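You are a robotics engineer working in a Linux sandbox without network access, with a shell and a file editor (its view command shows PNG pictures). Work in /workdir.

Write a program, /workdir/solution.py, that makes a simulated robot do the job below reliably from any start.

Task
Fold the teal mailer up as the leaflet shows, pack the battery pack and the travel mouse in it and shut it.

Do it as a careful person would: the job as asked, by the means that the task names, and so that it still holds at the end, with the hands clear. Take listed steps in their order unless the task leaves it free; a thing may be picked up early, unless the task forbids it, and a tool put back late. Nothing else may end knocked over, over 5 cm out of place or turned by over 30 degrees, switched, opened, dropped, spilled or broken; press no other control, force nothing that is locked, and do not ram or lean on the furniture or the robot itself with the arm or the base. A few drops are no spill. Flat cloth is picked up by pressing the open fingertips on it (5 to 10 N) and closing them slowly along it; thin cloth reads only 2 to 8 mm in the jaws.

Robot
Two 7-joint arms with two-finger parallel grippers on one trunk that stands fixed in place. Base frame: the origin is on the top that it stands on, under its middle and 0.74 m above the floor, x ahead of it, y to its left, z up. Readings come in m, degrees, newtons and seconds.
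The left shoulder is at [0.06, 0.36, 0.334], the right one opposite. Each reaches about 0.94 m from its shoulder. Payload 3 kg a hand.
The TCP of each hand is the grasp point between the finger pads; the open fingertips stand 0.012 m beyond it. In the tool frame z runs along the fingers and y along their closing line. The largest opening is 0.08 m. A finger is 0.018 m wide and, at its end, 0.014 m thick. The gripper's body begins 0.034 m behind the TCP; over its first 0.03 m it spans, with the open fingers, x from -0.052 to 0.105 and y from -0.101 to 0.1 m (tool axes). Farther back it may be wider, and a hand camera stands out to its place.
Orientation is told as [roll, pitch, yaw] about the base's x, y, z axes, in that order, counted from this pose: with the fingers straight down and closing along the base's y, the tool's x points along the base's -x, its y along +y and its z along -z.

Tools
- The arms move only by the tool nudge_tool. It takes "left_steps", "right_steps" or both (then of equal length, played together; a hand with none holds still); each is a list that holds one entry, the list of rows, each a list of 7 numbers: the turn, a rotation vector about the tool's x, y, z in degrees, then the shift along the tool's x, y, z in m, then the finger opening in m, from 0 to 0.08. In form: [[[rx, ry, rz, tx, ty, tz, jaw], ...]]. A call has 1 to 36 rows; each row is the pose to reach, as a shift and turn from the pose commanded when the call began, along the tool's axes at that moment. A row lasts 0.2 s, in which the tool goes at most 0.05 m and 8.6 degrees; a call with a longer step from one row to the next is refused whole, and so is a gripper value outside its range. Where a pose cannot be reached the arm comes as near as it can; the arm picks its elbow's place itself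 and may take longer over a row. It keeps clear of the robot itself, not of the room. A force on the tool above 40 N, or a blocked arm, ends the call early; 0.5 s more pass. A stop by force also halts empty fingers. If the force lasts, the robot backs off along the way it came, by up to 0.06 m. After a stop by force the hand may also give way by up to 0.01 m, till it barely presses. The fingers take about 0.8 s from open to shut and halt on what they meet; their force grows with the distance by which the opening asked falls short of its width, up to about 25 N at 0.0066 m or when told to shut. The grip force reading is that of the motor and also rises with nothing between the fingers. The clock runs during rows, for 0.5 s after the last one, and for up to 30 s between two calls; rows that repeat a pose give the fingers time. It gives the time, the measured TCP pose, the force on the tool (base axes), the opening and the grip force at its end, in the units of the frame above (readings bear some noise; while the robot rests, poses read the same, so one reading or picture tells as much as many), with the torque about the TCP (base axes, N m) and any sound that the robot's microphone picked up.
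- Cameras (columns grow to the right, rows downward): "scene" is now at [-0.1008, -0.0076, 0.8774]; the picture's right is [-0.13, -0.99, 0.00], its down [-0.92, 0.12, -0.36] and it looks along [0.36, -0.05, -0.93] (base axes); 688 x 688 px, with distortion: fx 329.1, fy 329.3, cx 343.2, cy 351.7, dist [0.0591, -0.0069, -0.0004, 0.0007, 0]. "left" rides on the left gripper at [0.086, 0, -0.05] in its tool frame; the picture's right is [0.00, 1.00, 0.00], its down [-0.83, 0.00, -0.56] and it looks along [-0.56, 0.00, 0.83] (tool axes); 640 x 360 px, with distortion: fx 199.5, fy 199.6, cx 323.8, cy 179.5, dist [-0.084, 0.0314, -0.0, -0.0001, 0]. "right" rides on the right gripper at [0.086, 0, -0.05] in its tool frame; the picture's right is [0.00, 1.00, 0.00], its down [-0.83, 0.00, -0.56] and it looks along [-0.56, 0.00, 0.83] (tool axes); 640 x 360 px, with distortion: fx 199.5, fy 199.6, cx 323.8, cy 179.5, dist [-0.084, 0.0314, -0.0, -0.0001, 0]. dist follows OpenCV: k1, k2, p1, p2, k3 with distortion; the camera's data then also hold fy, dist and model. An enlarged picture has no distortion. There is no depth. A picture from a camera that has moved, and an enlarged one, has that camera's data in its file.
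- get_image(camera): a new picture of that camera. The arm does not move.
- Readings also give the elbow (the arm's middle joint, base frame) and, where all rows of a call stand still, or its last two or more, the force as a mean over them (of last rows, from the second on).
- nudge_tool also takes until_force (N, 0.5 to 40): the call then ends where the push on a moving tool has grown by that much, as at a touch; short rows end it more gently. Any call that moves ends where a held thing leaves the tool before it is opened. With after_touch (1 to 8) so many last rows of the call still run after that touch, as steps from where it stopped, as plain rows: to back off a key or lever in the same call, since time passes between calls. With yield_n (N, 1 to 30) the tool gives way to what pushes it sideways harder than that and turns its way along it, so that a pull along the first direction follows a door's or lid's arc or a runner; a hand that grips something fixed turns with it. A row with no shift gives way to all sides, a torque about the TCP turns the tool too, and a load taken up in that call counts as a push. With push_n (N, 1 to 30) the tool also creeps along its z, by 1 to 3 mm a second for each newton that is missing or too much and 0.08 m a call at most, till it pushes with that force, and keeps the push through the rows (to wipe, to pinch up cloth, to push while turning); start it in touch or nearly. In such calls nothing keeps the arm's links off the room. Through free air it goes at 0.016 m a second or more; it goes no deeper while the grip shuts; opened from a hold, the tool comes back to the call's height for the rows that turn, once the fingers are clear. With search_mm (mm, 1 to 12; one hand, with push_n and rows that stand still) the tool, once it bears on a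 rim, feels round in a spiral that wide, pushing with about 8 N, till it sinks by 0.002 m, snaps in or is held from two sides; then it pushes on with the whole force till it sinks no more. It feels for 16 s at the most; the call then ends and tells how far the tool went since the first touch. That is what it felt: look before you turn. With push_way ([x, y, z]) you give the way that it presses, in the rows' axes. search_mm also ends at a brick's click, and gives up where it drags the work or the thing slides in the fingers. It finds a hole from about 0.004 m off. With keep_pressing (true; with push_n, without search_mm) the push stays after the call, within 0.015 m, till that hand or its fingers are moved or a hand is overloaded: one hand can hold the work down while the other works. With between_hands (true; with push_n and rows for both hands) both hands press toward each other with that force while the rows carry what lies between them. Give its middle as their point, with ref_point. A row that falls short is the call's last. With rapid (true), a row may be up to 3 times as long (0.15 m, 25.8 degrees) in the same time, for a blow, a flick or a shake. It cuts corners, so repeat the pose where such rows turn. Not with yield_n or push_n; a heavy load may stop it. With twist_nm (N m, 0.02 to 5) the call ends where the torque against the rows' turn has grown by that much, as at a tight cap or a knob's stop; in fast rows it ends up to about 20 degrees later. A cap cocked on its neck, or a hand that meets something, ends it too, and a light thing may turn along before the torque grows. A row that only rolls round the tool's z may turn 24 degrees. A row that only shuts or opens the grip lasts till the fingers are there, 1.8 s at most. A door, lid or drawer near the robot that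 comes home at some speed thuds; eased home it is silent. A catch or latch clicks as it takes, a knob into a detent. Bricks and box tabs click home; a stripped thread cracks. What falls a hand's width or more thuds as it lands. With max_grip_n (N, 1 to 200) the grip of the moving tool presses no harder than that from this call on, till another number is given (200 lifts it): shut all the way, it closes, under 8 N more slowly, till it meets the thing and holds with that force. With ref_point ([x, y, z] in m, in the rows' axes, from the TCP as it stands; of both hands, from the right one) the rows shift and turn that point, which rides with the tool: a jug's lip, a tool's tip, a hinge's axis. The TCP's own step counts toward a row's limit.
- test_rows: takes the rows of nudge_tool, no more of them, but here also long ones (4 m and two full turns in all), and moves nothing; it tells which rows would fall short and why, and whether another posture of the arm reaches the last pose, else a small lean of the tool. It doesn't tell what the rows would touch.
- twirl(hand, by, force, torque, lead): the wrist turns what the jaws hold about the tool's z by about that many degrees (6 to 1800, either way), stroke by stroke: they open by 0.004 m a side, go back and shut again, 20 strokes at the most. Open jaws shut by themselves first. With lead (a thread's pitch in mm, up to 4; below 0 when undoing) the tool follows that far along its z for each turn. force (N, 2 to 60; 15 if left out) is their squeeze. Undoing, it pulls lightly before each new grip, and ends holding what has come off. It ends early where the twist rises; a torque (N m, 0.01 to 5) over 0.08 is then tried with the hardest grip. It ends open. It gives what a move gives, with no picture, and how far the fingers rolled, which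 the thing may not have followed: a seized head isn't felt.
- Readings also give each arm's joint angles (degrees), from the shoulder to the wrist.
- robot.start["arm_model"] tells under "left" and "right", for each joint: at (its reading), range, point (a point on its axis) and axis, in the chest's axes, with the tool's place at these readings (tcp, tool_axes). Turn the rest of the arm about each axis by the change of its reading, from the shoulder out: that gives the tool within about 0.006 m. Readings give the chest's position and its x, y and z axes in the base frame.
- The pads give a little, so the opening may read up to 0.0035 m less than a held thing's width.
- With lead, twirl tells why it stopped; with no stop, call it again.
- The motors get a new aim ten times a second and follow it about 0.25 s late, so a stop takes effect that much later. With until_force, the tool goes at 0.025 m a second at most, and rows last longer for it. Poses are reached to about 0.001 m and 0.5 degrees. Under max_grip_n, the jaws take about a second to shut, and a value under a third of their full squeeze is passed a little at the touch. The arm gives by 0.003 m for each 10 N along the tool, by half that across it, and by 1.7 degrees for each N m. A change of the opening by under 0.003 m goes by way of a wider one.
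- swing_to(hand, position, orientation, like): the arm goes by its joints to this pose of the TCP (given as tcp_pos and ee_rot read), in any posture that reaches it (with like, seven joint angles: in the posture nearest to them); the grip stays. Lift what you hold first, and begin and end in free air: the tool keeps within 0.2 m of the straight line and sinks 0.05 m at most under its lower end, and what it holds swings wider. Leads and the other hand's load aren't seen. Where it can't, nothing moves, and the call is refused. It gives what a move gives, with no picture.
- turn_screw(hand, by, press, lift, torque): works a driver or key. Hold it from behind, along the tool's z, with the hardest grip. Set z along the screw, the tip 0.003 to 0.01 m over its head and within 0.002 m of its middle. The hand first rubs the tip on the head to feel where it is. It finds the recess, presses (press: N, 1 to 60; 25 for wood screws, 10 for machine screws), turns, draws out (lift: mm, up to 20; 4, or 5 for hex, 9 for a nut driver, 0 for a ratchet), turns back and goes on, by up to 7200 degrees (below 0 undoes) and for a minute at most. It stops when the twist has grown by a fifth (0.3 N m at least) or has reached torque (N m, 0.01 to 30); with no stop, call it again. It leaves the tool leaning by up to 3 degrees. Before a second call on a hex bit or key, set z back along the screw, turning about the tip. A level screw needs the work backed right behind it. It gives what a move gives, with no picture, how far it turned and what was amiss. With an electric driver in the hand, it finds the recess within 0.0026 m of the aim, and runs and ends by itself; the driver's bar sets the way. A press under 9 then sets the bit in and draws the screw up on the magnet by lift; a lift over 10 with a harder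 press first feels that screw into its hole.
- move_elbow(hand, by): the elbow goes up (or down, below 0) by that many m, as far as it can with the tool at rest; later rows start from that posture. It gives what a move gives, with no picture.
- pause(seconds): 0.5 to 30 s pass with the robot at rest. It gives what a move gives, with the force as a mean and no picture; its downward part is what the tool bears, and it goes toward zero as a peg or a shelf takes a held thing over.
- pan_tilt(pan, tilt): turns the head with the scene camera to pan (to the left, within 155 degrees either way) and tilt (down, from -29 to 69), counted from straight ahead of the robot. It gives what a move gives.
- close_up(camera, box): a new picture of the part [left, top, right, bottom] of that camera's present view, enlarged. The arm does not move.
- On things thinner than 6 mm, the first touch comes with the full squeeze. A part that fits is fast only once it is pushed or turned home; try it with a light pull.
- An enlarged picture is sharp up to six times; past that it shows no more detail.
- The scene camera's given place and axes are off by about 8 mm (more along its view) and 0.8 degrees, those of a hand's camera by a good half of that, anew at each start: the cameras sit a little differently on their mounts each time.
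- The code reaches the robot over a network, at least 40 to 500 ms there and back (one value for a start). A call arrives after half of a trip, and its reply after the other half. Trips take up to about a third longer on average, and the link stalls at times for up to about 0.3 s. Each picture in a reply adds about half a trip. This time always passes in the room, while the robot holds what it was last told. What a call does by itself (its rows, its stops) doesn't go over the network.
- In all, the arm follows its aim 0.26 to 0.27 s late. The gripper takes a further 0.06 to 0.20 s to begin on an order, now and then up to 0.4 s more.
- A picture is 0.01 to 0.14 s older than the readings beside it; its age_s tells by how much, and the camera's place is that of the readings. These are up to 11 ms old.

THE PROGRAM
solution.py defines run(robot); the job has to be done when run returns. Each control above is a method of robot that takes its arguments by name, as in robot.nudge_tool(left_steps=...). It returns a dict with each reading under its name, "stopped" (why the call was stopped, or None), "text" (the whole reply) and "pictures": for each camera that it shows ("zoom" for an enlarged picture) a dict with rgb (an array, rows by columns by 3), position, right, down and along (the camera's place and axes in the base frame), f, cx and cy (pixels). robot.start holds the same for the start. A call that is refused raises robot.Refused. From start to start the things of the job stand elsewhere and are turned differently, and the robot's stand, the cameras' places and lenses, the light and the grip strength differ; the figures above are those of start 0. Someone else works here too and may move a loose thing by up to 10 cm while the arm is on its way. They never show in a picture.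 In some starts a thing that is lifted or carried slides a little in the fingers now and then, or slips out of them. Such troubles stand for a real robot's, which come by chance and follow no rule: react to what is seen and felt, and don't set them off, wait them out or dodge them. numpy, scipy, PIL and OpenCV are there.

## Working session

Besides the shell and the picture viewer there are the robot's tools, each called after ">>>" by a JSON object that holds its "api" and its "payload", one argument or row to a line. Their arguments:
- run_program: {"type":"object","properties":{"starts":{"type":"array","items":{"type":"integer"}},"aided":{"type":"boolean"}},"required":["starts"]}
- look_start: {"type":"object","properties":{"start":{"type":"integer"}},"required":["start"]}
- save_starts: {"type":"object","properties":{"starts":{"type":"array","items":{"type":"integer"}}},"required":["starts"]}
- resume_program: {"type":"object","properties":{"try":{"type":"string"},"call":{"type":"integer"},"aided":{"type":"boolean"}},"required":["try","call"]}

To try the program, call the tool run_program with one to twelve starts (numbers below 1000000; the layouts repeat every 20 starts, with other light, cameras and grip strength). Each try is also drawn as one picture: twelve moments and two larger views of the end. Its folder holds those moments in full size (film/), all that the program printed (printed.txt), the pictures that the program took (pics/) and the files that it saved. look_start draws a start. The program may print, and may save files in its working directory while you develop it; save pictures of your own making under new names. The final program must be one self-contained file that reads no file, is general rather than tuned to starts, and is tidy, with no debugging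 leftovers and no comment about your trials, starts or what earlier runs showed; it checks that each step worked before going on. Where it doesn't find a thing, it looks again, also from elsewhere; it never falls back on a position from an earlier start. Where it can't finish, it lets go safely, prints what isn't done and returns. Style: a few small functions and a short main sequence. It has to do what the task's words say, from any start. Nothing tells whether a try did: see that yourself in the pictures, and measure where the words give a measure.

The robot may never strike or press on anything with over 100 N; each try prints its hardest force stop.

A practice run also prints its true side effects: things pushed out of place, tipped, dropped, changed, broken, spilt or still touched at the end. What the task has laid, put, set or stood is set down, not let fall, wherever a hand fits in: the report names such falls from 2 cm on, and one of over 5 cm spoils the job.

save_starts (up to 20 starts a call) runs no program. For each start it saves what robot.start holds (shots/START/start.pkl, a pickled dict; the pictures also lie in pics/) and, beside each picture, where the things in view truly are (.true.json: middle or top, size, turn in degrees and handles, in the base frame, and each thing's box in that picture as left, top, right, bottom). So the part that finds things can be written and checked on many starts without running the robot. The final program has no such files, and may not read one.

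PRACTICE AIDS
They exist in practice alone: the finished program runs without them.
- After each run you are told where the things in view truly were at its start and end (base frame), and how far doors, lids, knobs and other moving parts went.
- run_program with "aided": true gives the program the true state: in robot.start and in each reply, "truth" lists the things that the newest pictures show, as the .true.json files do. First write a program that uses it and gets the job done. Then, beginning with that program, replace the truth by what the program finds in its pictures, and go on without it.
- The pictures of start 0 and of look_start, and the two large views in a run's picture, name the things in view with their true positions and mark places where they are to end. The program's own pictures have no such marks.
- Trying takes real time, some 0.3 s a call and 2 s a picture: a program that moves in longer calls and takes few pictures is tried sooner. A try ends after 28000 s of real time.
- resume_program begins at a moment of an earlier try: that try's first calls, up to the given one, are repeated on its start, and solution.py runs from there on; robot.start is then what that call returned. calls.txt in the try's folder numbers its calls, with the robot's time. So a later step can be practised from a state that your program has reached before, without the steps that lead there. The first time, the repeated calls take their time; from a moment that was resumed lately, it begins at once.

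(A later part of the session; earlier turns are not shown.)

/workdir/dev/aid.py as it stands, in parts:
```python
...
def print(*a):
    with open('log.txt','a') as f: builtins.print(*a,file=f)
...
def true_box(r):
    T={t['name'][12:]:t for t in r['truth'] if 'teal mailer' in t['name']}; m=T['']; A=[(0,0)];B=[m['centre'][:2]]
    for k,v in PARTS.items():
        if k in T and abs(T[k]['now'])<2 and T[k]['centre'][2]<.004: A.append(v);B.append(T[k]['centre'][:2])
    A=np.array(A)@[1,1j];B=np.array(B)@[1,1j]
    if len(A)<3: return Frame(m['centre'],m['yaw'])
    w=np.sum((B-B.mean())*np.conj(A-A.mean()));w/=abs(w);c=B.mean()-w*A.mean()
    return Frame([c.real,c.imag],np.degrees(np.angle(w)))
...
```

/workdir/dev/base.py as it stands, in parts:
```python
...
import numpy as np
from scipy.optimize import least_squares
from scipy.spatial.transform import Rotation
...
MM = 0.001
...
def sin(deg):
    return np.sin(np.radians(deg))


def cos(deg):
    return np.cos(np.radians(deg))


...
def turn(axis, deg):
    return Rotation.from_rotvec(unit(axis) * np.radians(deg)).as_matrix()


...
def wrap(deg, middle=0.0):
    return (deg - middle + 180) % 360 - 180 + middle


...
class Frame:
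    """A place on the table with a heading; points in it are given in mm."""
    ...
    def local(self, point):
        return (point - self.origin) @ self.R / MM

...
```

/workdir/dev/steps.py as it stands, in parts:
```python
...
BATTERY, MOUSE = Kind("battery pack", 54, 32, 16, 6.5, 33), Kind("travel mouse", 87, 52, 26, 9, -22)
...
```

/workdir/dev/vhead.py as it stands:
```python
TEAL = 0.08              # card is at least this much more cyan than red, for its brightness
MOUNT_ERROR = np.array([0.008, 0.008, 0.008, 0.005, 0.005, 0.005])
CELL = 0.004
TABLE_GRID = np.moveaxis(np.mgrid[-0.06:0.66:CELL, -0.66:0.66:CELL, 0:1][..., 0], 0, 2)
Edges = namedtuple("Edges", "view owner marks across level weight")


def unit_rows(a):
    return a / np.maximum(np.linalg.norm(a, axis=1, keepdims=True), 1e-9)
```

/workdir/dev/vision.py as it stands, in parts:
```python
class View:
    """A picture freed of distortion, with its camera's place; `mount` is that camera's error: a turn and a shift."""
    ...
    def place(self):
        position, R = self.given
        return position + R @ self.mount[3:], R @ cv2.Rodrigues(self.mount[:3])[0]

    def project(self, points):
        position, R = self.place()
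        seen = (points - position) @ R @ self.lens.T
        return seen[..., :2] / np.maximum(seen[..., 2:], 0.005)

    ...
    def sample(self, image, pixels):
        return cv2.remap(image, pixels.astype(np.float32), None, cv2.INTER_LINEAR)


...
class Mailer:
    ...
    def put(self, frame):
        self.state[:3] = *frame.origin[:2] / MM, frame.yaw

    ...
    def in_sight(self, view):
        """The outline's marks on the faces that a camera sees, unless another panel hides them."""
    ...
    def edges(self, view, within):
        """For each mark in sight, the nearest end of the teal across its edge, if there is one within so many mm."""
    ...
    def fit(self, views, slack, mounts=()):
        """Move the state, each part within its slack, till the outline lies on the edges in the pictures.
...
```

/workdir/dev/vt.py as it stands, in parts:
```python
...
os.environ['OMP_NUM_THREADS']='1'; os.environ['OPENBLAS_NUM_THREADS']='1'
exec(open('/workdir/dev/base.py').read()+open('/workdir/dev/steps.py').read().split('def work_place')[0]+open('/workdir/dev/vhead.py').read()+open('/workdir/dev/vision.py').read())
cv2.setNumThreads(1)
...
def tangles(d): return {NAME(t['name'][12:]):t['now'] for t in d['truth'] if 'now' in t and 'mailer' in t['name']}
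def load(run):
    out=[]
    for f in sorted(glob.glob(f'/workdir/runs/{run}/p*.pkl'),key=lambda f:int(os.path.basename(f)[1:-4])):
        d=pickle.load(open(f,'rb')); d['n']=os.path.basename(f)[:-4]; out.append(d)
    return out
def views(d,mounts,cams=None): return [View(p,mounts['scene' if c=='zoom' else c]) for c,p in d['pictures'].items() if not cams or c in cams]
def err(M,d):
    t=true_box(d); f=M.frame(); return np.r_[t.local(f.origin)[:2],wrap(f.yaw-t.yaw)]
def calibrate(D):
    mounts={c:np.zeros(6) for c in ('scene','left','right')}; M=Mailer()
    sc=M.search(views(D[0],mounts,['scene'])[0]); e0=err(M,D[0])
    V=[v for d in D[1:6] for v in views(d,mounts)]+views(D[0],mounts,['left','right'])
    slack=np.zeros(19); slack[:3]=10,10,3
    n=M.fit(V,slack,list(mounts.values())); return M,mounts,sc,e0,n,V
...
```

```bash
cd /workdir; cat > dev/items.py <<'E'


def colours(view):
    """Where a picture shows neither wood nor card, and where it shows each kind of item's colour."""
    tint = np.log(view.rgb[..., 1:] + 8) - np.log(view.rgb[..., :1] + 8)
    bench = view.sample(tint, view.project(TABLE_GRID[40:115, 70:290])).reshape(-1, 2)
    warm = bench[bench[:, 1] <= min(-0.2, np.percentile(bench[:, 1], 100)), :]
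    warm = warm if len(warm) else np.array([[-0.3, -0.65]])
    green, blue = np.moveaxis(tint - np.median(warm[warm[:, 1] <= np.percentile(warm[:, 1], 60)], 0), 2, 0)
    card = view.teal > TEAL
    foreign = np.clip(np.hypot(green, blue) * 5 - 0.6, 0, 1) * ~card
    return [mask.astype(np.float32) for mask in (foreign, green < -0.22, (blue > 0.25) & ~card)]


def table_outline(views):
    """The outline of the table top, which is what the pictures show of wood, made convex."""
    wood = np.zeros(TABLE_GRID.shape[:2], np.uint8)
    seen = [view.sample(((colours(view)[0] < 0.3) & (view.teal < 0) ).astype(np.float32), view.project(TABLE_GRID)) > 0.5 for view in views]
    wood = cv2.morphologyEx(np.any(seen, 0).astype(np.uint8), cv2.MORPH_OPEN, np.ones((7, 7)))
    return wood


def body(kind):
    """Points whose hull is an item, in mm: a block, or a dome if it is rounded."""
    if kind is BATTERY:
        return np.array([(x, y, z) for x in (-0.5, 0.5) for y in (-0.5, 0.5) for z in (0, 1)]) * kind[1:4]
    ring = np.array([(cos(a), sin(a)) for a in range(0, 360, 15)])
    ring = np.sign(ring) * np.abs(ring) ** 0.75 / 2
    return np.vstack([np.c_[ring * scale, np.full(len(ring), z)] for scale, z in ((0.95, 0), (1, 0.3), (0.8, 0.72), (0.35, 1))]) * kind[1:4]


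def outline_match(view, foreign, own, points):
    """How well the hull of some points matches a patch of an item's colour, up to 1."""
    hull = cv2.convexHull(view.project(points).astype(np.float32))[:, 0]
    hull = np.vstack([hull, hull[:1]])
    run = np.r_[0, np.cumsum(np.linalg.norm(np.diff(hull, axis=0), axis=1))]
    rim = np.column_stack([np.interp(np.linspace(0, run[-1], 80, endpoint=False), run, part) for part in hull.T])
    rings = rim.mean(0) + (rim - rim.mean(0)) * np.array([0.2, 0.45, 0.7, 0.85, 0.95, 1.05, 1.15, 1.3])[:, None, None]
    cover = view.sample(foreign, rings).mean(1)
    return (cover[2:5].mean() - cover[5:].mean()) * min(1.0, 1.8 * view.sample(own, rings[:3]).mean())


def spot_item(view, kind, level=0.0):
    """The best match for an item in a picture, and its place."""
    foreign, *masks = colours(view)
    own, shape = masks[kind is MOUSE], body(kind)
    above = view.project(TABLE_GRID + Z * (level + kind.height / 2) * MM)
    core, around = (max(1, round(size * MM / CELL)) // 2 * 2 + 1 for size in (kind.width * 0.8, kind.length * 1.6))
    likely = cv2.blur(view.sample(own, above), (core, core)) - cv2.blur(view.sample(foreign, above), (around, around))
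    start = TABLE_GRID.reshape(-1, 3)[likely.argmax()] / MM

    def mismatch(place):
        return -outline_match(view, foreign, own, (shape @ turn(Z, place[2]).T + (*place[:2], level)) * MM)

    fits = [minimize(mismatch, guess, method="Nelder-Mead",
                     options={"initial_simplex": guess + np.diag([8, 8, 25, 0])[:, :3], "xatol": 0.3, "fatol": 0.01})
            for guess in (start + Z * yaw for yaw in (0, 60, 120))]
    best = min(fits, key=lambda fit: fit.fun)
    return -best.fun, Frame(best.x[:2] * MM, best.x[2])
E
sed -i 's/from scipy.optimize import least_squares/from scipy.optimize import least_squares, minimize/' dev/base.py
sed -i "s#+open('/workdir/dev/vision.py').read())#+open('/workdir/dev/vision.py').read()+open('/workdir/dev/items.py').read())#" dev/vt.py
cat > dev/v6.py <<'E'
exec(open('/workdir/dev/vt.py').read())
for run in sorted(glob.glob('/workdir/runs/06[79]_*')):
    run=os.path.basename(run); D=load(run); M,mounts,*_=calibrate(D)
    for d in D:
        if d.get('tag') not in('start','low'): continue
        for kind in (BATTERY,MOUSE):
            t=[t for t in d['truth'] if t['name']==kind.name]
            if not t: continue
            T=Frame(t[0]['centre'],t[0]['yaw']+90*(kind is MOUSE)); out=''
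            if d['tag']=='low':
                h=list(d['pictures'])[0]
                if np.linalg.norm((d['reply'][h+'_tcp_pos']-T.origin)[:2])>.11: continue
            for c,v in zip(d['pictures'],views(d,mounts)):
                t0=time.time(); s,f=spot_item(v,kind); e=T.local(f.origin)
                out+=' | %s %.2f %5.1f %5.1f %3.0f'%(c[0],s,e[0],e[1],wrap(2*(f.yaw-T.yaw))/2)
            print(run[4:],d['tag'],kind.name[0],out,'%.2fs'%(time.time()-t0))
E
python dev/v6.py
```

```text
start11 start b  | s 0.69  -0.6  -1.9  -7 | l 0.82   0.4   1.0   1 | r 0.43  -2.0   0.5   5 0.15s
start11 start t  | s 0.24 234.7 -1067.7  -4 | l 0.51 -47.6 -1036.3  -7 | r 0.80   0.5   0.4   2 0.16s
start11 low b  | l 0.94  -1.0   1.0  -1 0.18s
start15 start b  | s 0.64   2.8   0.9  -2 | l 0.83   1.4   1.2  -0 | r 0.46 -647.1 456.6  -2 0.18s
start15 start t  | s 0.81   2.0   1.7   1 | l 0.80   9.4 -10.9   8 | r 0.81  -5.2  -4.3  -4 0.19s
start15 low t  | r 0.80   0.4   0.7   0 0.18s
start3 start b  | s 0.75   5.1  -1.1   1 | l 0.72   2.1   2.8   2 | r 0.66  -0.8  -0.5   2 0.13s
start3 start t  | s 0.39 193.5 -511.2 -28 | l 0.40 -294.6 -864.5 -51 | r 0.82   1.7   1.8   2 0.15s
start3 low b  | l 0.97   1.7   0.8   1 0.14s
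start9 start b  | s 0.75   0.9   2.1   3 | l 0.67   1.6   3.7  11 | r 0.63  -0.2   0.5   0 0.21s
start9 start t  | s 0.42 -10.3   7.1  14 | l 0.38 -142.5 -1038.8 -49 | r 0.80  -0.3   3.1   3 0.12s
start9 low b  | l 0.81   0.5   0.6   1 0.14s
start0 start b  | s 0.73   0.8   1.3   2 | l 0.83   0.9   0.2  -0 | r 0.49 798.7 115.4 -30 0.18s
start0 start t  | s 0.58  -1.8   1.9   5 | l 0.40 -49.1 -1028.3 -11 | r 0.77  -0.0   0.2  -0 0.18s
start0 low b  | l 0.95   0.4   2.4   2 0.17s
start0 low b  | l 0.90  -1.1   0.0  -0 0.15s
start0 low t  | r 0.80   2.5  -1.9  -1 0.16s
start0 low t  | r 0.80   0.5  -0.3  -1 0.18s
start0 low t  | r 0.81   0.1  -0.2  -0 0.18s
start11 start b  | s 0.69  -0.8  -2.0  -7 | l 0.81   0.7   0.7   2 | r 0.45  -1.2   0.7   4 0.14s
start11 start t  | s 0.24 237.4 -1067.8  -6 | l 0.33 -42.9 -1020.6  -9 | r 0.80   0.6   1.0   1 0.18s
start11 low b  | l 0.93  -1.6   1.1  -1 0.15s
start12 start b  | s 0.67   3.3  -0.1   1 | l 0.78   1.8  -0.8  -2 | r 0.49 776.8 129.6 -74 0.18s
start12 start t  | s 0.24 229.3 -1071.7  -7 | l 0.38 -44.7 -1026.8  -6 | r 0.81   0.9   1.6   0 0.20s
start12 low b  | l 0.93   1.6  -0.7   0 0.15s
start12 low b  | l 0.91   1.5  -0.5   0 0.17s
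start12 low t  | r 0.78  -1.8  -2.2   1 0.17s
start12 low t  | r 0.81  -1.1  -3.2   7 0.16s
start15 start b  | s 0.65   3.0   0.4  -3 | l 0.84   1.1   0.8   1 | r 0.41 -642.6 452.5 -83 0.16s
start15 start t  | s 0.81   1.9   1.8   1 | l 0.81   8.9 -10.4   8 | r 0.81  -4.9  -4.2  -4 0.18s
start15 low t  | r 0.80   0.5   0.9   0 0.17s
start15 low b  | l 0.88   2.7   1.7   1 0.14s
start15 low b  | l 0.90  -0.0   1.6  -0 0.15s
start15 low t  | r 0.39 -252.0 -273.7  42 0.21s
start16 start b  | s 0.67   2.0  -1.2  -5 | l 0.76   2.6   1.2   2 | r 0.53 295.8 689.2 -25 0.19s
start16 start t  | s 0.41 144.7 -502.9 -37 | l 0.41 -301.2 -887.7 -51 | r 0.82   3.7   3.0   1 0.18s
start16 low b  | l 0.89   0.7  -0.3  -0 0.16s
start16 low b  | l 0.68  -0.9  -1.5   2 0.14s
start16 low t  | r 0.80   1.7   1.1  -1 0.15s
start16 low t  | r 0.50 -93.0 -100.3  36 0.16s
start3 start b  | s 0.75   4.9  -0.9   1 | l 0.73   2.1   2.8   4 | r 0.61  -2.0  -0.5   1 0.15s
start3 start t  | s 0.39 193.6 -511.2 -28 | l 0.38 -134.1 -1042.4 -50 | r 0.82   2.5   2.3   2 0.16s
start3 low b  | l 0.97   2.0   0.8   1 0.16s
start3 low b  | l 0.94   0.3  -1.3  -1 0.14s
start3 low t  | r 0.77   1.7  -2.4   4 0.16s
start3 low t  | r 0.81   1.6   0.7  -7 0.17s
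start9 start b  | s 0.75   0.7   2.2   3 | l 0.67   1.8   2.4   4 | r 0.74   1.5   1.8   2 0.20s
start9 start t  | s 0.46  -3.9   2.9   6 | l 0.40 -282.8 -850.0 -51 | r 0.81  -0.3   3.3   2 0.17s
start9 low b  | l 0.81   0.7   0.3   0 0.17s
start9 low b  | l 0.89  -0.3   0.1   0 0.13s
start9 low t  | r 0.77  -1.4  -2.2   3 0.16s
start9 low t  | r 0.80  -0.6  -2.0   7 0.17s
```

```bash
cd /workdir; cat > dev/v7.py <<'E'
exec(open('/workdir/dev/vt.py').read())
ims=[]
for run in sorted(glob.glob('/workdir/runs/069_*')):
    run=os.path.basename(run); D=load(run); M,mounts,*_=calibrate(D)
    for d in D:
        if d.get('tag') not in('low',): continue
        for kind in (MOUSE,):
            t=[t for t in d['truth'] if t['name']==kind.name]
            if not t: continue
            T=Frame(t[0]['centre'],t[0]['yaw']+90*(kind is MOUSE))
            h=list(d['pictures'])[0]
            if np.linalg.norm((d['reply'][h+'_tcp_pos']-T.origin)[:2])>.11: continue
            v=views(d,mounts)[0]; f=colours(v)[0]
            P=v.project(T.origin+body(kind)@T.R.T*MM); c=P.mean(0); hull=cv2.convexHull(P.astype(np.float32))[:,0]
            o=[]
            for im in (v.rgb*1.2,np.dstack([f]*3)*255):
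                im=cv2.resize(cv2.getRectSubPix(np.clip(im,0,255).astype(np.uint8),(180,180),tuple(c)),None,fx=2,fy=2,interpolation=cv2.INTER_CUBIC)
                cv2.polylines(im,[((hull-c+90)*2).round().astype(np.int32)],True,(255,0,0),1); o.append(im)
            ims.append(np.vstack(o))
ims=ims[:10]
Image.fromarray(np.vstack([np.hstack(ims[:5]),np.hstack(ims[5:10])])).save('/workdir/pics/m.png')
E
python dev/v7.py
```

```text
(no output)
```

View /workdir/pics/m.png

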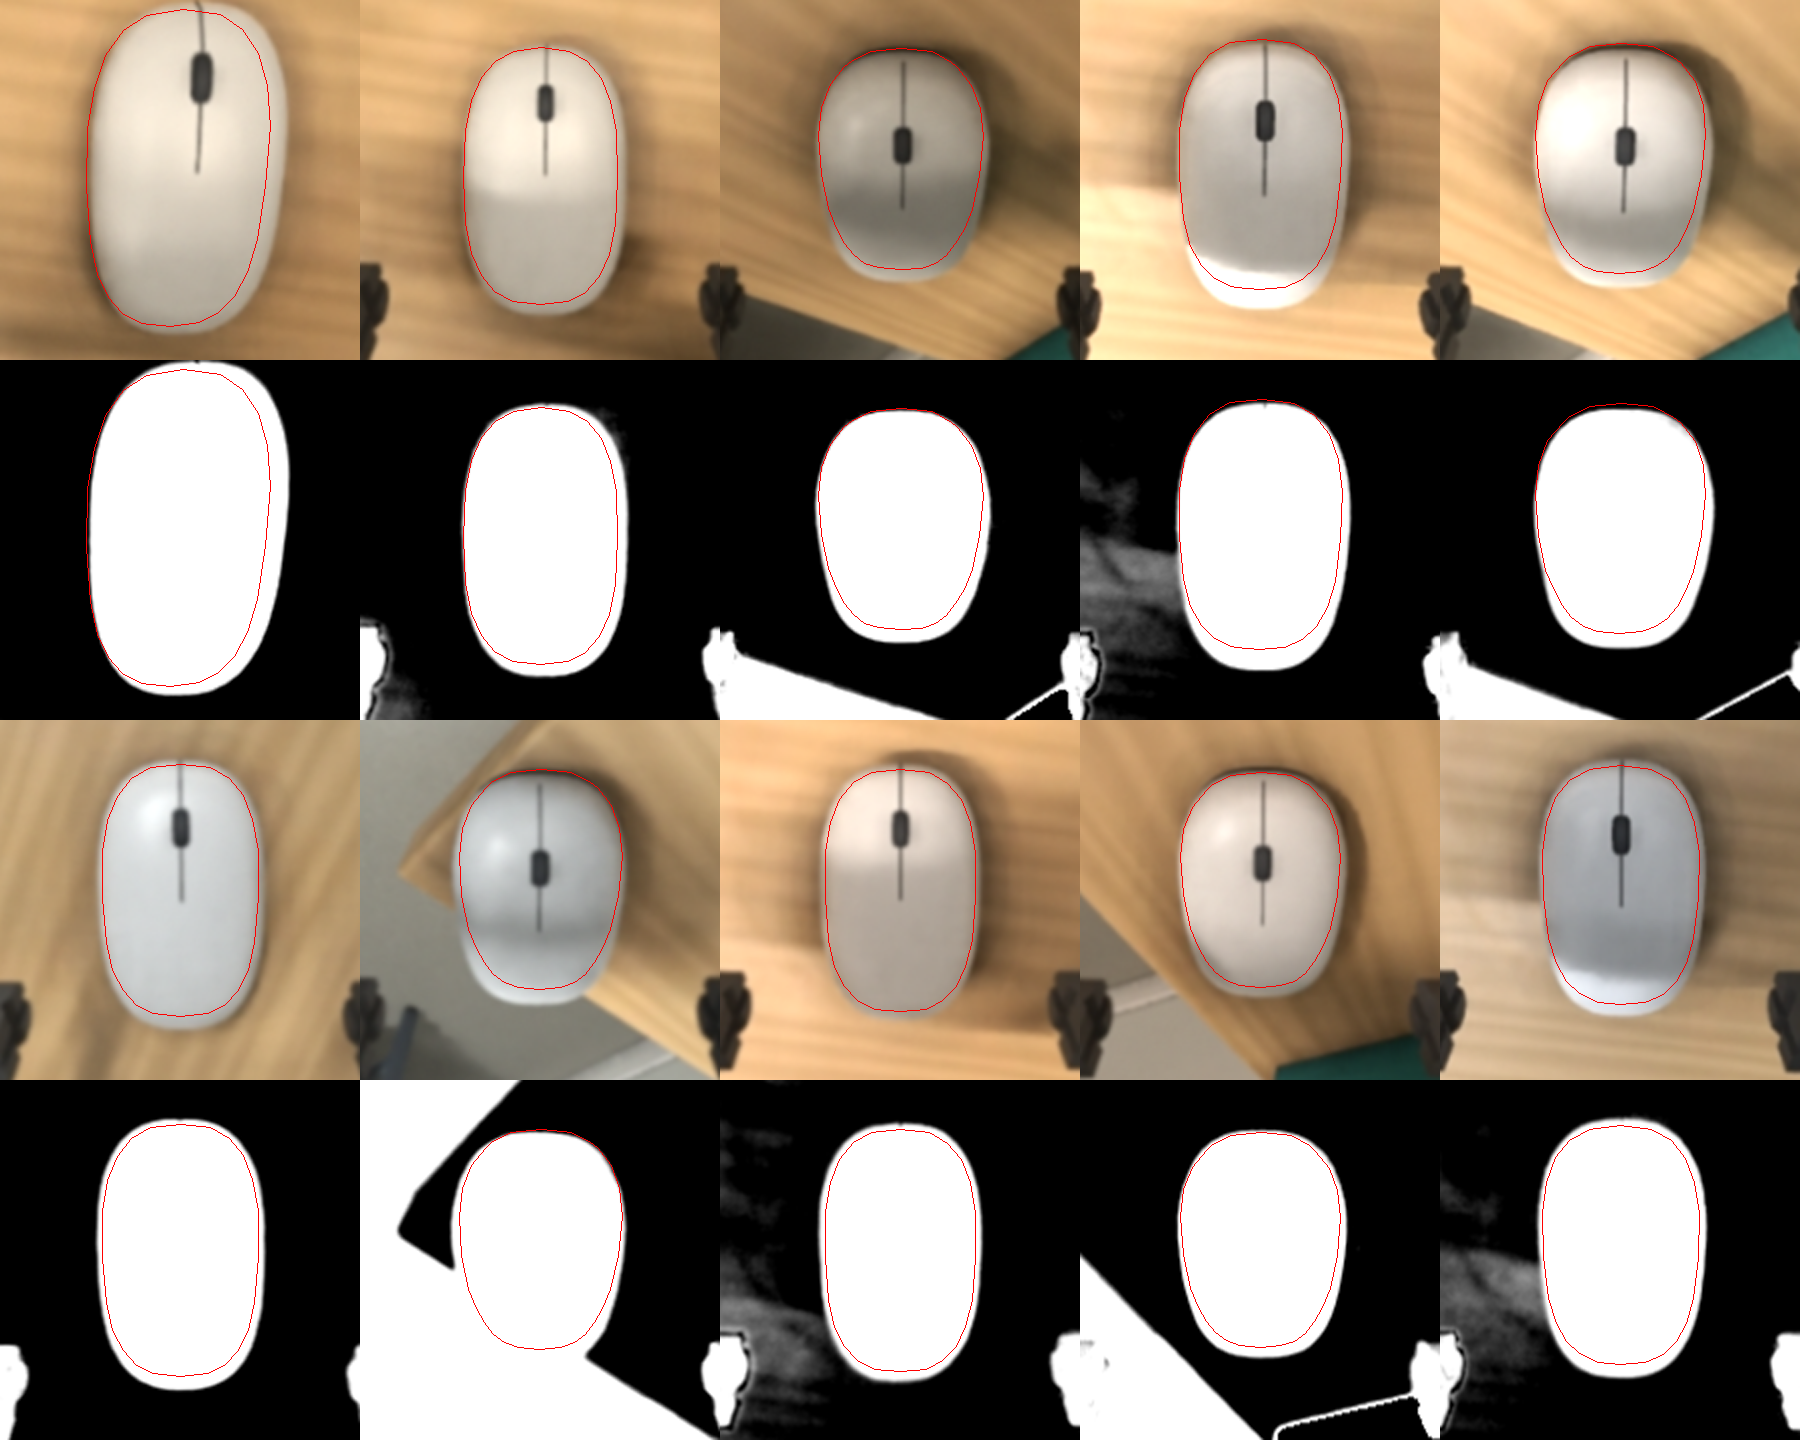

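```bash
cd /workdir; cat > dev/items.py <<'E'


def colours(view):
    """Where a picture shows wood, neither wood nor card, and the battery pack's and the mouse's colour."""
    tint = np.log(view.rgb[..., 1:] + 8) - np.log(view.rgb[..., :1] + 8)
    bench = view.sample(tint, view.project(TABLE_GRID[40:115, 70:290])).reshape(-1, 2)
    warm = np.vstack([bench[bench[:, 1] < -0.2], (-0.3, -0.65)])
    green, blue = np.moveaxis(tint - np.median(warm[warm[:, 1] <= np.percentile(warm[:, 1], 60)], 0), 2, 0)
    unlike, card = np.clip(np.hypot(green, blue) * 5 - 0.7, 0, 1), view.teal > TEAL
    return Colours(*np.float32([unlike < 0.2, unlike * ~card, green < -0.22, (blue > 0.25) & ~card]))


class Table:
    """The table top: the convex outline of the wood that the pictures show."""

    def __init__(self, views):
        wood = np.any([view.sample(colours(view).wood, view.project(TABLE_GRID)) > 0.5 for view in views], 0)
        wood = cv2.morphologyEx(wood.astype(np.uint8), cv2.MORPH_OPEN, np.ones((7, 7)), borderValue=0)
        _, patch = cv2.connectedComponents(wood)
        central = np.isin(patch, np.unique(patch[40:115, 70:290])) & (wood > 0)
        self.outline = cv2.convexHull(TABLE_GRID[central][:, :2].astype(np.float32))
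        self.edge = max(x for x in np.arange(0, 0.66, 0.001) if self.margin((x, 0)) > 0) + CELL / 2
        self.wood=central

    def margin(self, point):
        return cv2.pointPolygonTest(self.outline, (float(point[0]), float(point[1])), True)


def body(kind):
    """Points whose hull is an item, in mm: a block for the battery pack, a dome for the mouse."""
    if kind is BATTERY:
        return np.array([(x, y, z) for x in (-0.5, 0.5) for y in (-0.5, 0.5) for z in (0, 1)]) * kind[1:4]
    ring = np.array([(cos(a), sin(a)) for a in range(0, 360, 15)])
    ring = np.sign(ring) * np.abs(ring) ** 0.75 / 2
    layers = ((0.95, 0), (1.02, 0.5), (0.86, 0.82), (0.5, 1))
    return np.vstack([np.c_[ring * scale, np.full(len(ring), z)] for scale, z in layers]) * kind[1:4]


def outline_match(view, foreign, own, points):
    """How well the hull of some points matches a patch of an item's colour, up to 1."""
    hull = cv2.convexHull(view.project(points).astype(np.float32))[:, 0]
    hull = np.vstack([hull, hull[:1]])
    run = np.r_[0, np.cumsum(np.linalg.norm(np.diff(hull, axis=0), axis=1))]
    rim = np.column_stack([np.interp(np.linspace(0, run[-1], 80, endpoint=False), run, part) for part in hull.T])
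    rings = rim.mean(0) + (rim - rim.mean(0)) * np.array([0.2, 0.45, 0.7, 0.88, 0.97, 1.03, 1.12, 1.3])[:, None, None]
    cover = view.sample(foreign, rings).mean(1)
    return (cover[2:5].mean() - cover[5:].mean()) * min(1.0, 1.8 * view.sample(own, rings[:3]).mean())


def spot_item(view, kind, table, level=0.0):
    """How well the likeliest patch of a picture matches an item that lies at that level, and its place."""
    seen, shape = colours(view), body(kind)
    own = seen.pale if kind is MOUSE else seen.orange
    above = view.project(TABLE_GRID + Z * (level + kind.height / 2) * MM)
    core, around = (round(size * MM / CELL) // 2 * 2 + 1 for size in (kind.width * 0.8, kind.length * 1.6))
    likely = (cv2.blur(view.sample(own, above) * table.top, (core, core))
              - cv2.blur(view.sample(seen.foreign, above) * table.top, (around, around)) / cv2.blur(table.top + 1e-3, (around, around)))
    start = TABLE_GRID.reshape(-1, 3)[likely.argmax()] / MM

    def mismatch(place):
        return -outline_match(view, seen.foreign, own, (shape @ turn(Z, place[2]).T + (*place[:2], level)) * MM)

    fits = [minimize(mismatch, guess, method="Nelder-Mead",
                     options={"initial_simplex": guess + np.diag([8, 8, 25, 0])[:, :3], "xatol": 0.3, "fatol": 0.01})
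            for guess in (start + Z * yaw for yaw in (0, 60, 120))]
    best = min(fits, key=lambda fit: fit.fun)
    return -best.fun, Frame(best.x[:2] * MM, best.x[2])
E
python - <<'E'
s=open('/workdir/dev/items.py').read()
s=s.replace("        self.wood=central\n","        self.wood=central\n        self.top = cv2.fillConvexPoly(np.zeros(wood.shape, np.float32), cv2.convexHull(cv2.findNonZero(central.astype(np.uint8))), 1)\n")
open('/workdir/dev/items.py','w').write(s)
E
echo 'Colours = namedtuple("Colours", "wood foreign orange pale")' >> dev/vhead.py
cat > dev/v8.py <<'E'
exec(open('/workdir/dev/vt.py').read())
ims=[]
for run in sorted(glob.glob('/workdir/runs/069_*')):
    run=os.path.basename(run); D=load(run); M,mounts,*_=calibrate(D)
    T=Table(views(D[0],mounts)); print(run,T.edge,[round(max(x for x in np.arange(0,.66,.001) if T.margin((x,y))>0),3) for y in (-.3,-.15,.15,.3)],T.outline[:,0].min(0),T.outline[:,0].max(0))
    ims.append((T.wood*150+T.top*100).astype(np.uint8)[::-1,::-1])
for s in range(20):
    S=pickle.load(open(f'/workdir/shots/{s}/start.pkl','rb')); T=Table([View(p,np.zeros(6)) for p in S['pictures'].values()])
    print(s,round(T.edge,3),[round(max([0]+[x for x in np.arange(0,.66,.001) if T.margin((x,y))>0]),3) for y in (-.3,-.15,.15,.3)],T.outline[:,0].min(0),T.outline[:,0].max(0))
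    ims.append((T.wood*150+T.top*100).astype(np.uint8)[::-1,::-1])
ims=[cv2.copyMakeBorder(i,2,2,2,2,0,value=60) for i in ims]+[np.zeros((184,334),np.uint8)]*3
Image.fromarray(np.vstack([np.hstack(ims[i:i+5]) for i in range(0,30,5)])).save('/workdir/pics/m.png')
E
python dev/v8.py 2>&1 | sed 's/np.float64//g'
```

```text
069_start0 0.47900000000000004 [(0.479), (0.478), (0.477), (0.476)] [-0.06 -0.66] [0.48 0.64]
069_start11 0.47700000000000004 [(0.475), (0.475), (0.475), (0.475)] [-0.06 -0.66] [0.48 0.64]
069_start12 0.47600000000000003 [(0.475), (0.475), (0.473), (0.473)] [-0.06 -0.66] [0.48 0.64]
069_start15 0.429 [(0.427), (0.427), (0.427), (0.427)] [-0.06 -0.43] [0.43 0.66]
069_start16 0.431 [(0.431), (0.43), (0.429), (0.428)] [-0.06 -0.66] [0.43 0.54]
069_start3 0.47500000000000003 [(0.475), (0.474), (0.473), (0.472)] [-0.06 -0.66] [0.48 0.54]
069_start9 0.47900000000000004 [(0.478), (0.478), (0.477), (0.476)] [-0.06 -0.66] [0.48 0.54]
0 0.481 [(0.479), (0.479), (0.479), (0.479)] [-0.06 -0.66] [0.48 0.64]
1 0.471 [(0.471), (0.47), (0.468), (0.466)] [-0.06 -0.66] [0.47 0.51]
2 0.477 [(0.473), (0.474), (0.475), (0.475)] [-0.06 -0.65] [0.48 0.66]
3 0.481 [(0.478), (0.479), (0.479), (0.479)] [-0.06 -0.66] [0.48 0.54]
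4 0.431 [(0.43), (0.429), (0.428), (0.426)] [-0.06 -0.66] [0.43 0.54]
5 0.476 [(0.478), (0.476), (0.472), (0.47)] [-0.06 -0.65] [0.48 0.64]
6 0.557 [(0.555), (0.555), (0.555), (0.555)] [-0.06 -0.66] [0.56 0.48]
7 0.475 [(0.471), (0.472), (0.474), (0.475)] [-0.06 -0.66] [0.48 0.64]
8 0.474 [(0.475), (0.474), (0.469), (0.462)] [-0.06 -0.66] [0.48 0.53]
9 0.476 [(0.473), (0.473), (0.475), (0.475)] [-0.06 -0.66] [0.48 0.56]
10 0.48 [(0.473), (0.475), (0.479), (0.479)] [-0.06 -0.66] [0.48 0.6 ]
11 0.481 [(0.479), (0.479), (0.478), (0.474)] [-0.06 -0.65] [0.48 0.65]
12 0.483 [(0.477), (0.479), (0.483), (0.483)] [-0.06 -0.65] [0.48 0.62]
13 0.481 [(0.479), (0.479), (0.477), (0.471)] [-0.06 -0.66] [0.48 0.54]
14 0.561 [(0.553), (0.556), (0.562), (0.565)] [-0.06 -0.66] [0.57 0.48]
15 0.429 [(0.424), (0.426), (0.427), (0.427)] [-0.06 -0.41] [0.43 0.66]
16 0.429 [(0.425), (0.426), (0.427), (0.426)] [-0.06 -0.66] [0.43 0.5 ]
17 0.477 [(0.475), (0.475), (0.468), (0.46)] [-0.06 -0.66] [0.48 0.51]
18 0.481 [(0.479), (0.479), (0.479), (0.478)] [-0.06 -0.66] [0.48 0.64]
19 0.469 [(0.466), (0.467), (0.467), (0.467)] [-0.06 -0.63] [0.47 0.64]
```

View /workdir/pics/m.png

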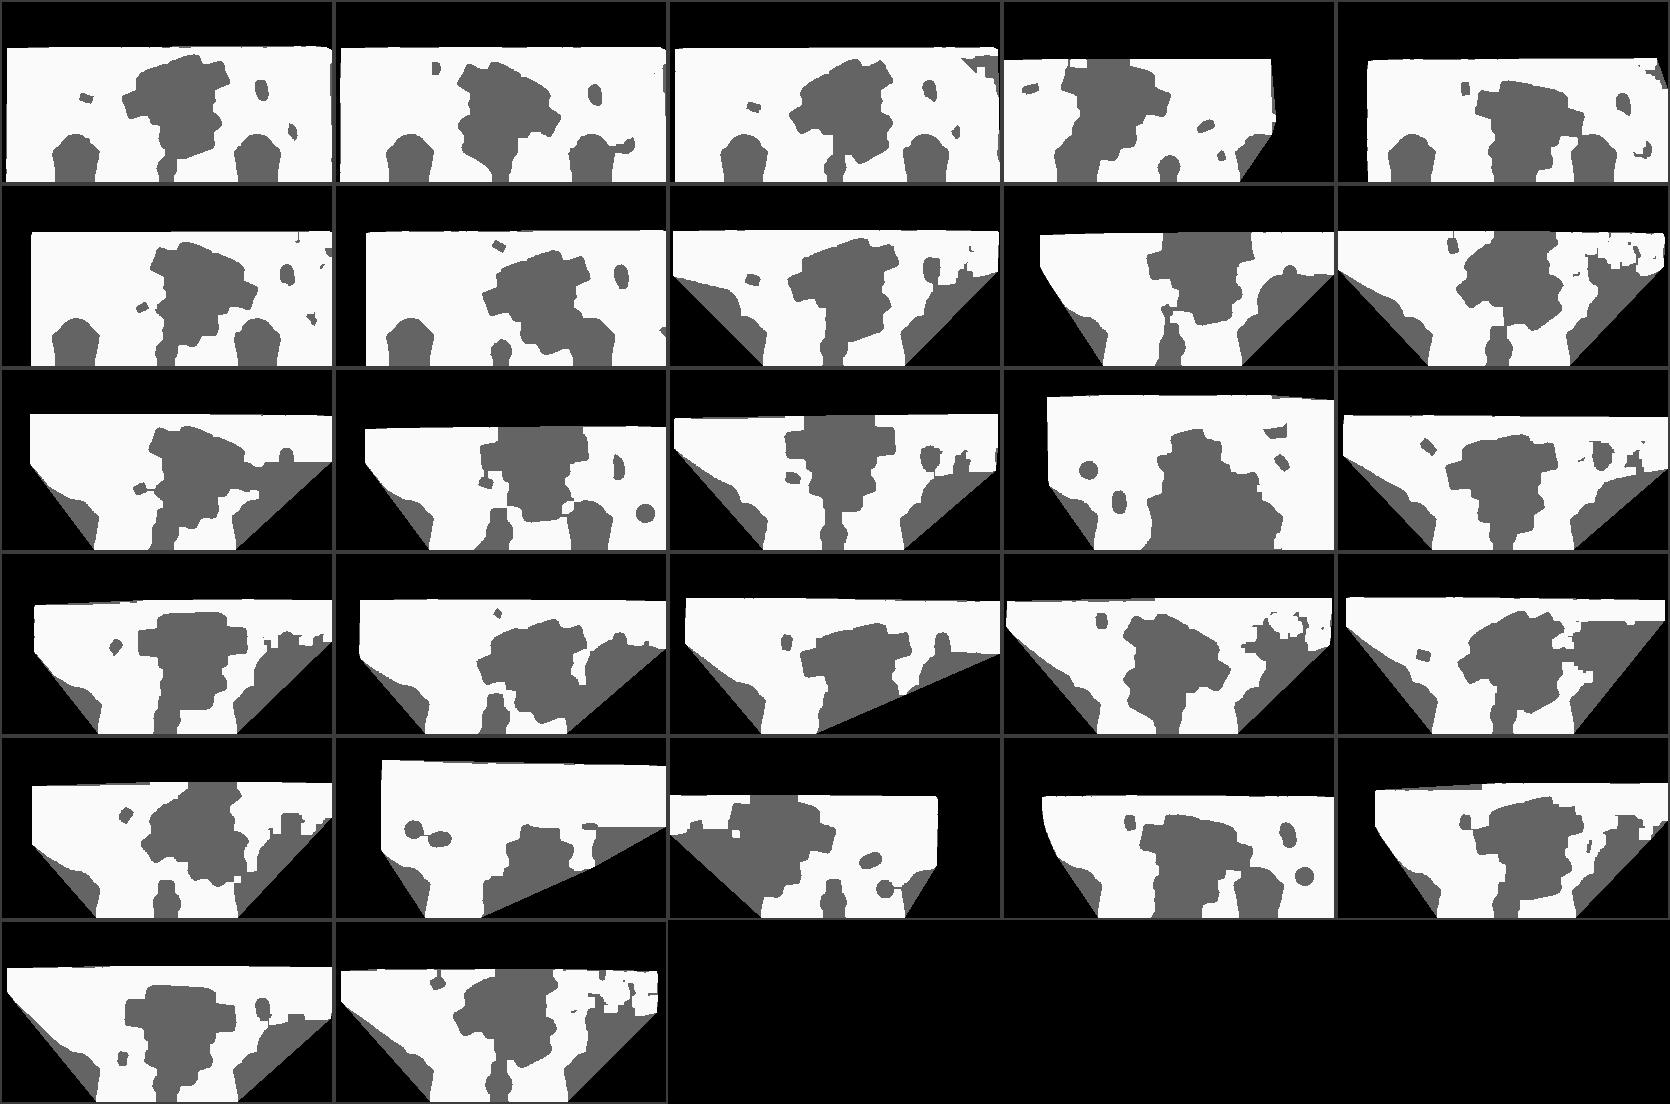

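```bash
cd /workdir; sed -i 's/s,f=spot_item(v,kind)/s,f=spot_item(v,kind,TB)/; s/M,mounts,\*_=calibrate(D)/M,mounts,*_=calibrate(D); TB=Table(views(D[0],mounts))/; s/06\[79\]/069/' dev/v6.py; python dev/v6.py | cut -c1-110; cat runs/069_*/log.txt | python -c "
import sys,re,collections
R=collections.defaultdict(list)
for l in sys.stdin:
    m=re.match(r'(\S+) t=\d+ (\w) .* q\[(.*)\]',l)
    if m: R[m[1],m[2]].append(int(m[3].split()[2]))
print({k:(min(v),max(v)) for k,v in R.items() if max(map(abs,v))>35})"
```

```text
start0 start b  | s 0.65   0.7   1.5   2 | l 0.75   0.9   0.2  -0 | r 0.44 798.7 115.2 -29 0.18s
start0 start t  | s 0.66  -3.2   2.7   2 | l 0.38 254.9 -411.7 -50 | r 0.85  -0.0  -0.4  -0 0.14s
start0 low b  | l 0.92   0.3   2.3   1 0.18s
start0 low b  | l 0.84  -1.3   1.2  -0 0.14s
start0 low t  | r 0.97  -0.4  -2.1  -0 0.11s
start0 low t  | r 0.98  -0.3  -1.6  -0 0.14s
start0 low t  | r 0.95  -0.5  -0.9   1 0.13s
start11 start b  | s 0.63  -0.9  -2.3  -8 | l 0.61   6.8   0.9   1 | r 0.41  -1.3   0.6   4 0.16s
start11 start t  | s 0.56  -2.7   2.5   3 | l 0.44 240.4 -410.8 -58 | r 0.87   0.5   0.6   0 0.15s
start11 low b  | l 0.85  -1.9   1.2  -0 0.15s
start12 start b  | s 0.60   3.2  -0.2   2 | l 0.71   1.6  -1.0  -1 | r 0.43 776.9 129.5 -76 0.18s
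start12 start t  | s 0.54  -2.5   3.3   1 | l 0.38 252.5 -411.3 -53 | r 0.89   0.9   1.1  -1 0.16s
start12 low b  | l 0.88   1.4  -0.6   0 0.11s
start12 low b  | l 0.87   1.2  -0.5  -0 0.15s
start12 low t  | r 0.94  -2.2  -0.9  -0 0.18s
start12 low t  | r 0.95  -1.4  -1.1   1 0.15s
start15 start b  | s 0.61   2.9   0.3  -3 | l 0.77   0.7   0.8   1 | r 0.36 -644.0 452.1 -85 0.14s
start15 start t  | s 0.80   0.5   1.2  -0 | l 0.73   6.8  -8.3   4 | r 0.81  -3.2  -2.5  -3 0.20s
start15 low t  | r 0.97  -0.2  -0.4   1 0.16s
start15 low b  | l 0.84   2.5   1.7   0 0.15s
start15 low b  | l 0.84  -0.4   1.4  -0 0.19s
start15 low t  | r 0.39 -243.1 -264.1  42 0.24s
start16 start b  | s 0.61   1.9  -1.4  -4 | l 0.68   2.5   1.2   2 | r 0.47 301.7 672.8  41 0.19s
start16 start t  | s 0.37 147.7 -503.7 -37 | l 0.40 187.7 -505.6 -76 | r 0.89   3.4   0.9  -1 0.18s
start16 low b  | l 0.82   0.2  -0.3  -1 0.16s
start16 low b  | l 0.64  -1.4  -2.0  -0 0.17s
start16 low t  | r 0.97   0.8  -0.1   0 0.15s
start16 low t  | r 0.41 -92.7 -102.4  39 0.15s
start3 start b  | s 0.67   4.8  -1.0   1 | l 0.67   2.0   2.9   4 | r 0.53   3.6  -0.3   1 0.13s
start3 start t  | s 0.53  -0.9   1.7   1 | l 0.34 241.8 -487.2  38 | r 0.89   2.7   0.5  -1 0.12s
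start3 low b  | l 0.92   2.2   0.9   1 0.11s
start3 low b  | l 0.86  -0.2  -0.8  -1 0.16s
start3 low t  | r 0.92   0.8  -0.6  -1 0.15s
start3 low t  | r 0.94   0.9  -1.4  -0 0.19s
start9 start b  | s 0.67   0.6   1.9   3 | l 0.60   2.4   2.1   3 | r 0.66   0.6   1.5   2 0.19s
start9 start t  | s 0.56  -4.7   3.9   2 | l 0.36 250.6 -505.5 -50 | r 0.89  -0.2   1.5  -0 0.17s
start9 low b  | l 0.74  -0.0   0.6   0 0.13s
start9 low b  | l 0.84  -0.0   0.1   0 0.11s
start9 low t  | r 0.93  -2.2  -0.7  -0 0.16s
start9 low t  | r 0.93  -0.7   0.2   1 0.14s
{('grip', 'l'): (-3, 124), ('folded', 'l'): (-46, -43), ('folded', 'r'): (-47, -3), ('peg', 'r'): (46, 50), ('lifted', 'r'): (33, 37), ('grip', 'r'): (-1, 122), ('peg', 'l'): (47, 50), ('lifted', 'l'): (3, 37), ('145', 'l'): (-87, 5), ('jaw', 'l'): (-89, 29), ('sq', 'l'): (-89, 5), ('palm', 'l'): (-90, 3), ('seat', 'l'): (-90, 2), ('90', 'r'): (2, 86), ('over', 'r'): (3, 131), ('145', 'r'): (1, 142), ('jaw', 'r'): (2, 144), ('sq', 'r'): (1, 135), ('palm', 'r'): (0, 138), ('seat', 'r'): (0, 139), ('shifted', 'l'): (-38, 20), ('twisted', 'r'): (0, 42)}
```

```bash
cd /workdir; cat > dev/v9.py <<'E'
exec(open('/workdir/dev/vt.py').read())
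from collections import defaultdict
rng=np.random.default_rng(0); E=defaultdict(list)
def share(M,V):
    return len(M.edges(V[0],1).owner)/len(M.in_sight(V[0])[0]), sum(len(M.edges(v,1).owner) for v in V)
for run in sys.argv[1:]:
    D=load(run); M,mounts,sc,e0,n,V=calibrate(D); known={}
    for d in D:
        if d.get('truth'): known.update(tangles(d))
        if 'tag' not in d or 'zoom' not in d['pictures'] or len(d['pictures'])<3 or d['tag'] in('parked','shifted','again'): continue
        t=true_box(d); V=views(d,mounts); row=[]
        for off in (0,25,60):
            M.state[:]=0; M.put(t); a=rng.uniform(0,360); M.state[:3]+=off*np.array([cos(a),sin(a),rng.normal()*.2])
            for k,v in known.items(): M[k]=v
            slack=np.r_[8,8,3,np.where(np.abs(M.state[3:])>3,5,2)]
            M.fit(V,slack); e=np.abs(err(M,d)).max(); s=share(M,V); row+=[s[0] if off==0 or e>3 else 0,s[1] if off==0 or e>3 else 0]
        E[d['tag']].append(row)
for k,v in E.items():
    v=np.array(v); print('%-9s good %.2f..%.2f n%d bad %.2f n%d %.2f n%d'%(k,v[:,0].min(),v[:,0].max(),v[:,1].min(),*v[:,2:].max(0)))
E
python dev/v9.py 069_start0 069_start3 069_start12 069_start15 069_start16 069_start9
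```

```text
flat      good 0.43..0.76 n779 bad 0.00 n0 0.13 n195
dragged   good 0.66..0.79 n991 bad 0.00 n0 0.14 n210
R         good 0.64..0.75 n977 bad 0.12 n297 0.06 n124
fw2       good 0.39..0.42 n610 bad 0.31 n490 0.09 n148
earsR     good 0.76..0.80 n1031 bad 0.00 n0 0.11 n162
L         good 0.26..0.37 n635 bad 0.00 n0 0.07 n250
earsL     good 0.44..0.57 n860 bad 0.00 n0 0.10 n128
creased   good 0.20..0.32 n686 bad 0.00 n0 0.10 n187
bw        good 0.46..0.53 n613 bad 0.33 n357 0.11 n109
rolled    good 0.32..0.34 n474 bad 0.23 n270 0.21 n286
pinched   good 0.31..0.34 n483 bad 0.21 n251 0.22 n309
seated    good 0.35..0.42 n442 bad 0.14 n166 0.10 n100
M         good 0.43..0.49 n482 bad 0.00 n0 0.12 n101
creased2  good 0.41..0.45 n384 bad 0.37 n212 0.14 n178
held      good 0.54..0.59 n524 bad 0.11 n116 0.18 n138
rolled2   good 0.27..0.34 n419 bad 0.25 n309 0.08 n122
box       good 0.56..0.68 n570 bad 0.46 n592 0.17 n203
packed    good 0.56..0.61 n570 bad 0.40 n592 0.17 n350
wing1     good 0.55..0.63 n796 bad 0.00 n0 0.18 n314
wing2     good 0.56..0.67 n690 bad 0.17 n259 0.14 n179
shut      good 0.58..0.66 n785 bad 0.00 n0 0.30 n360
```

```bash
cd /workdir; python - <<'E'
s=open('/workdir/dev/items.py').read()
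s=s.replace("warm[warm[:, 1] <= np.percentile(warm[:, 1], 60)]","warm[warm[:, 1] < np.percentile(warm[:, 1], 10) + 0.2]")
s=s.replace("green < -0.22, (blue","(green < -0.2) & (blue < green), (blue")
open('/workdir/dev/items.py','w').write(s)
E
python dev/v6.py | cut -c1-110 | grep -v "low b  | l 0.[89]" | grep -v "low t  | r 0.9"; python - <<'E'
exec(open('/workdir/dev/vt.py').read())
for run in ('069_start16','069_start3','069_start9'):
  for d in load(run):
    if d.get('tag') in('start','low','box'):
        for c,p in d['pictures'].items():
            if c!='right': continue
            view=View(p,np.zeros(6)); tint = np.log(view.rgb[..., 1:] + 8) - np.log(view.rgb[..., :1] + 8)
            bench = view.sample(tint, view.project(TABLE_GRID[40:115, 70:290])).reshape(-1, 2); warm=bench[bench[:,1]<-.2]
            print(run,d['tag'],c,len(warm),np.percentile(warm[:,1],[2,10,30,50,70,90]))
E
```

```text
start0 start b  | s 0.65   0.7   1.5   2 | l 0.75   0.9   0.2  -0 | r 0.00 1032.2  -5.3 -72 0.07s
start0 start t  | s 0.72  -3.6   2.8   2 | l 0.46 -80.5 -365.2 -15 | r 0.86  -0.0  -0.5  -0 0.11s
start11 start b  | s 0.62  -0.6  -1.9  -8 | l 0.61   6.7   1.0   1 | r 0.41  -1.2   0.6   4 0.10s
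start11 start t  | s 0.61  -3.1   2.7   2 | l 0.44 240.4 -410.9 -58 | r 0.88   0.4   0.6  -0 0.12s
start12 start b  | s 0.60   3.4  -0.3   2 | l 0.70   1.6  -0.9  -1 | r 0.23  17.2   1.9  54 0.09s
start12 start t  | s 0.59  -2.7   3.5   0 | l 0.38 253.2 -410.8 -51 | r 0.90   1.0   1.0  -0 0.12s
start15 start b  | s 0.59   2.9   0.4  -2 | l 0.76   0.7   0.8   0 | r -0.00 -1070.7 663.7  75 0.09s
start15 start t  | s 0.80   0.5   1.3   1 | l 0.72   7.0  -8.5   3 | r 0.81  -3.2  -2.4  -2 0.12s
start15 low t  | r 0.39 -243.1 -264.1  42 0.18s
start16 start b  | s 0.61   2.0  -1.6  -5 | l 0.68   2.4   1.2   2 | r 0.00 434.1 774.1  -5 0.06s
start16 start t  | s 0.37 147.5 -503.9 -37 | l 0.40 187.8 -505.8 -76 | r 0.89   3.4   0.9  -1 0.12s
start16 low b  | l 0.63  -1.4  -2.1   0 0.14s
start16 low t  | r 0.40 -93.4 -103.2  34 0.14s
start3 start b  | s 0.67   4.9  -0.9   1 | l 0.67   2.2   2.7   3 | r 0.64   2.1  -0.0   1 0.10s
start3 start t  | s 0.58  -1.0   1.6   1 | l 0.32 239.8 -511.5 -54 | r 0.90   2.7   0.5  -1 0.12s
start9 start b  | s 0.67   0.6   1.9   3 | l 0.60   2.3   2.0   3 | r 0.67   0.8   1.5   2 0.17s
start9 start t  | s 0.61  -4.8   3.8   2 | l 0.39 -69.1 -451.9  33 | r 0.89  -0.1   1.5  -0 0.12s
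start9 low b  | l 0.75   0.7   0.4   1 0.10s
069_start16 start right 8298 [-0.64 -0.63 -0.61 -0.61 -0.59 -0.36]
069_start16 box right 10061 [-0.65 -0.63 -0.62 -0.61 -0.6  -0.48]
069_start16 box right 10126 [-0.64 -0.63 -0.62 -0.61 -0.6  -0.46]
069_start16 low right 1919 [-0.66 -0.65 -0.64 -0.62 -0.61 -0.35]
069_start16 low right 6619 [-0.65 -0.63 -0.61 -0.59 -0.54 -0.26]
069_start3 start right 7022 [-0.64 -0.46 -0.45 -0.44 -0.43 -0.39]
069_start3 box right 9757 [-0.52 -0.46 -0.45 -0.44 -0.43 -0.4 ]
069_start3 box right 9781 [-0.47 -0.46 -0.45 -0.44 -0.43 -0.41]
069_start3 low right 1581 [-0.49 -0.47 -0.46 -0.45 -0.44 -0.43]
069_start3 low right 5418 [-0.48 -0.46 -0.44 -0.43 -0.41 -0.36]
069_start9 start right 6689 [-0.54 -0.53 -0.52 -0.51 -0.49 -0.4 ]
069_start9 box right 10376 [-0.59 -0.53 -0.52 -0.51 -0.5  -0.47]
069_start9 box right 10385 [-0.54 -0.53 -0.52 -0.51 -0.49 -0.47]
069_start9 low right 1587 [-0.56 -0.54 -0.53 -0.52 -0.51 -0.5 ]
069_start9 low right 5118 [-0.55 -0.53 -0.52 -0.5  -0.49 -0.43]
```

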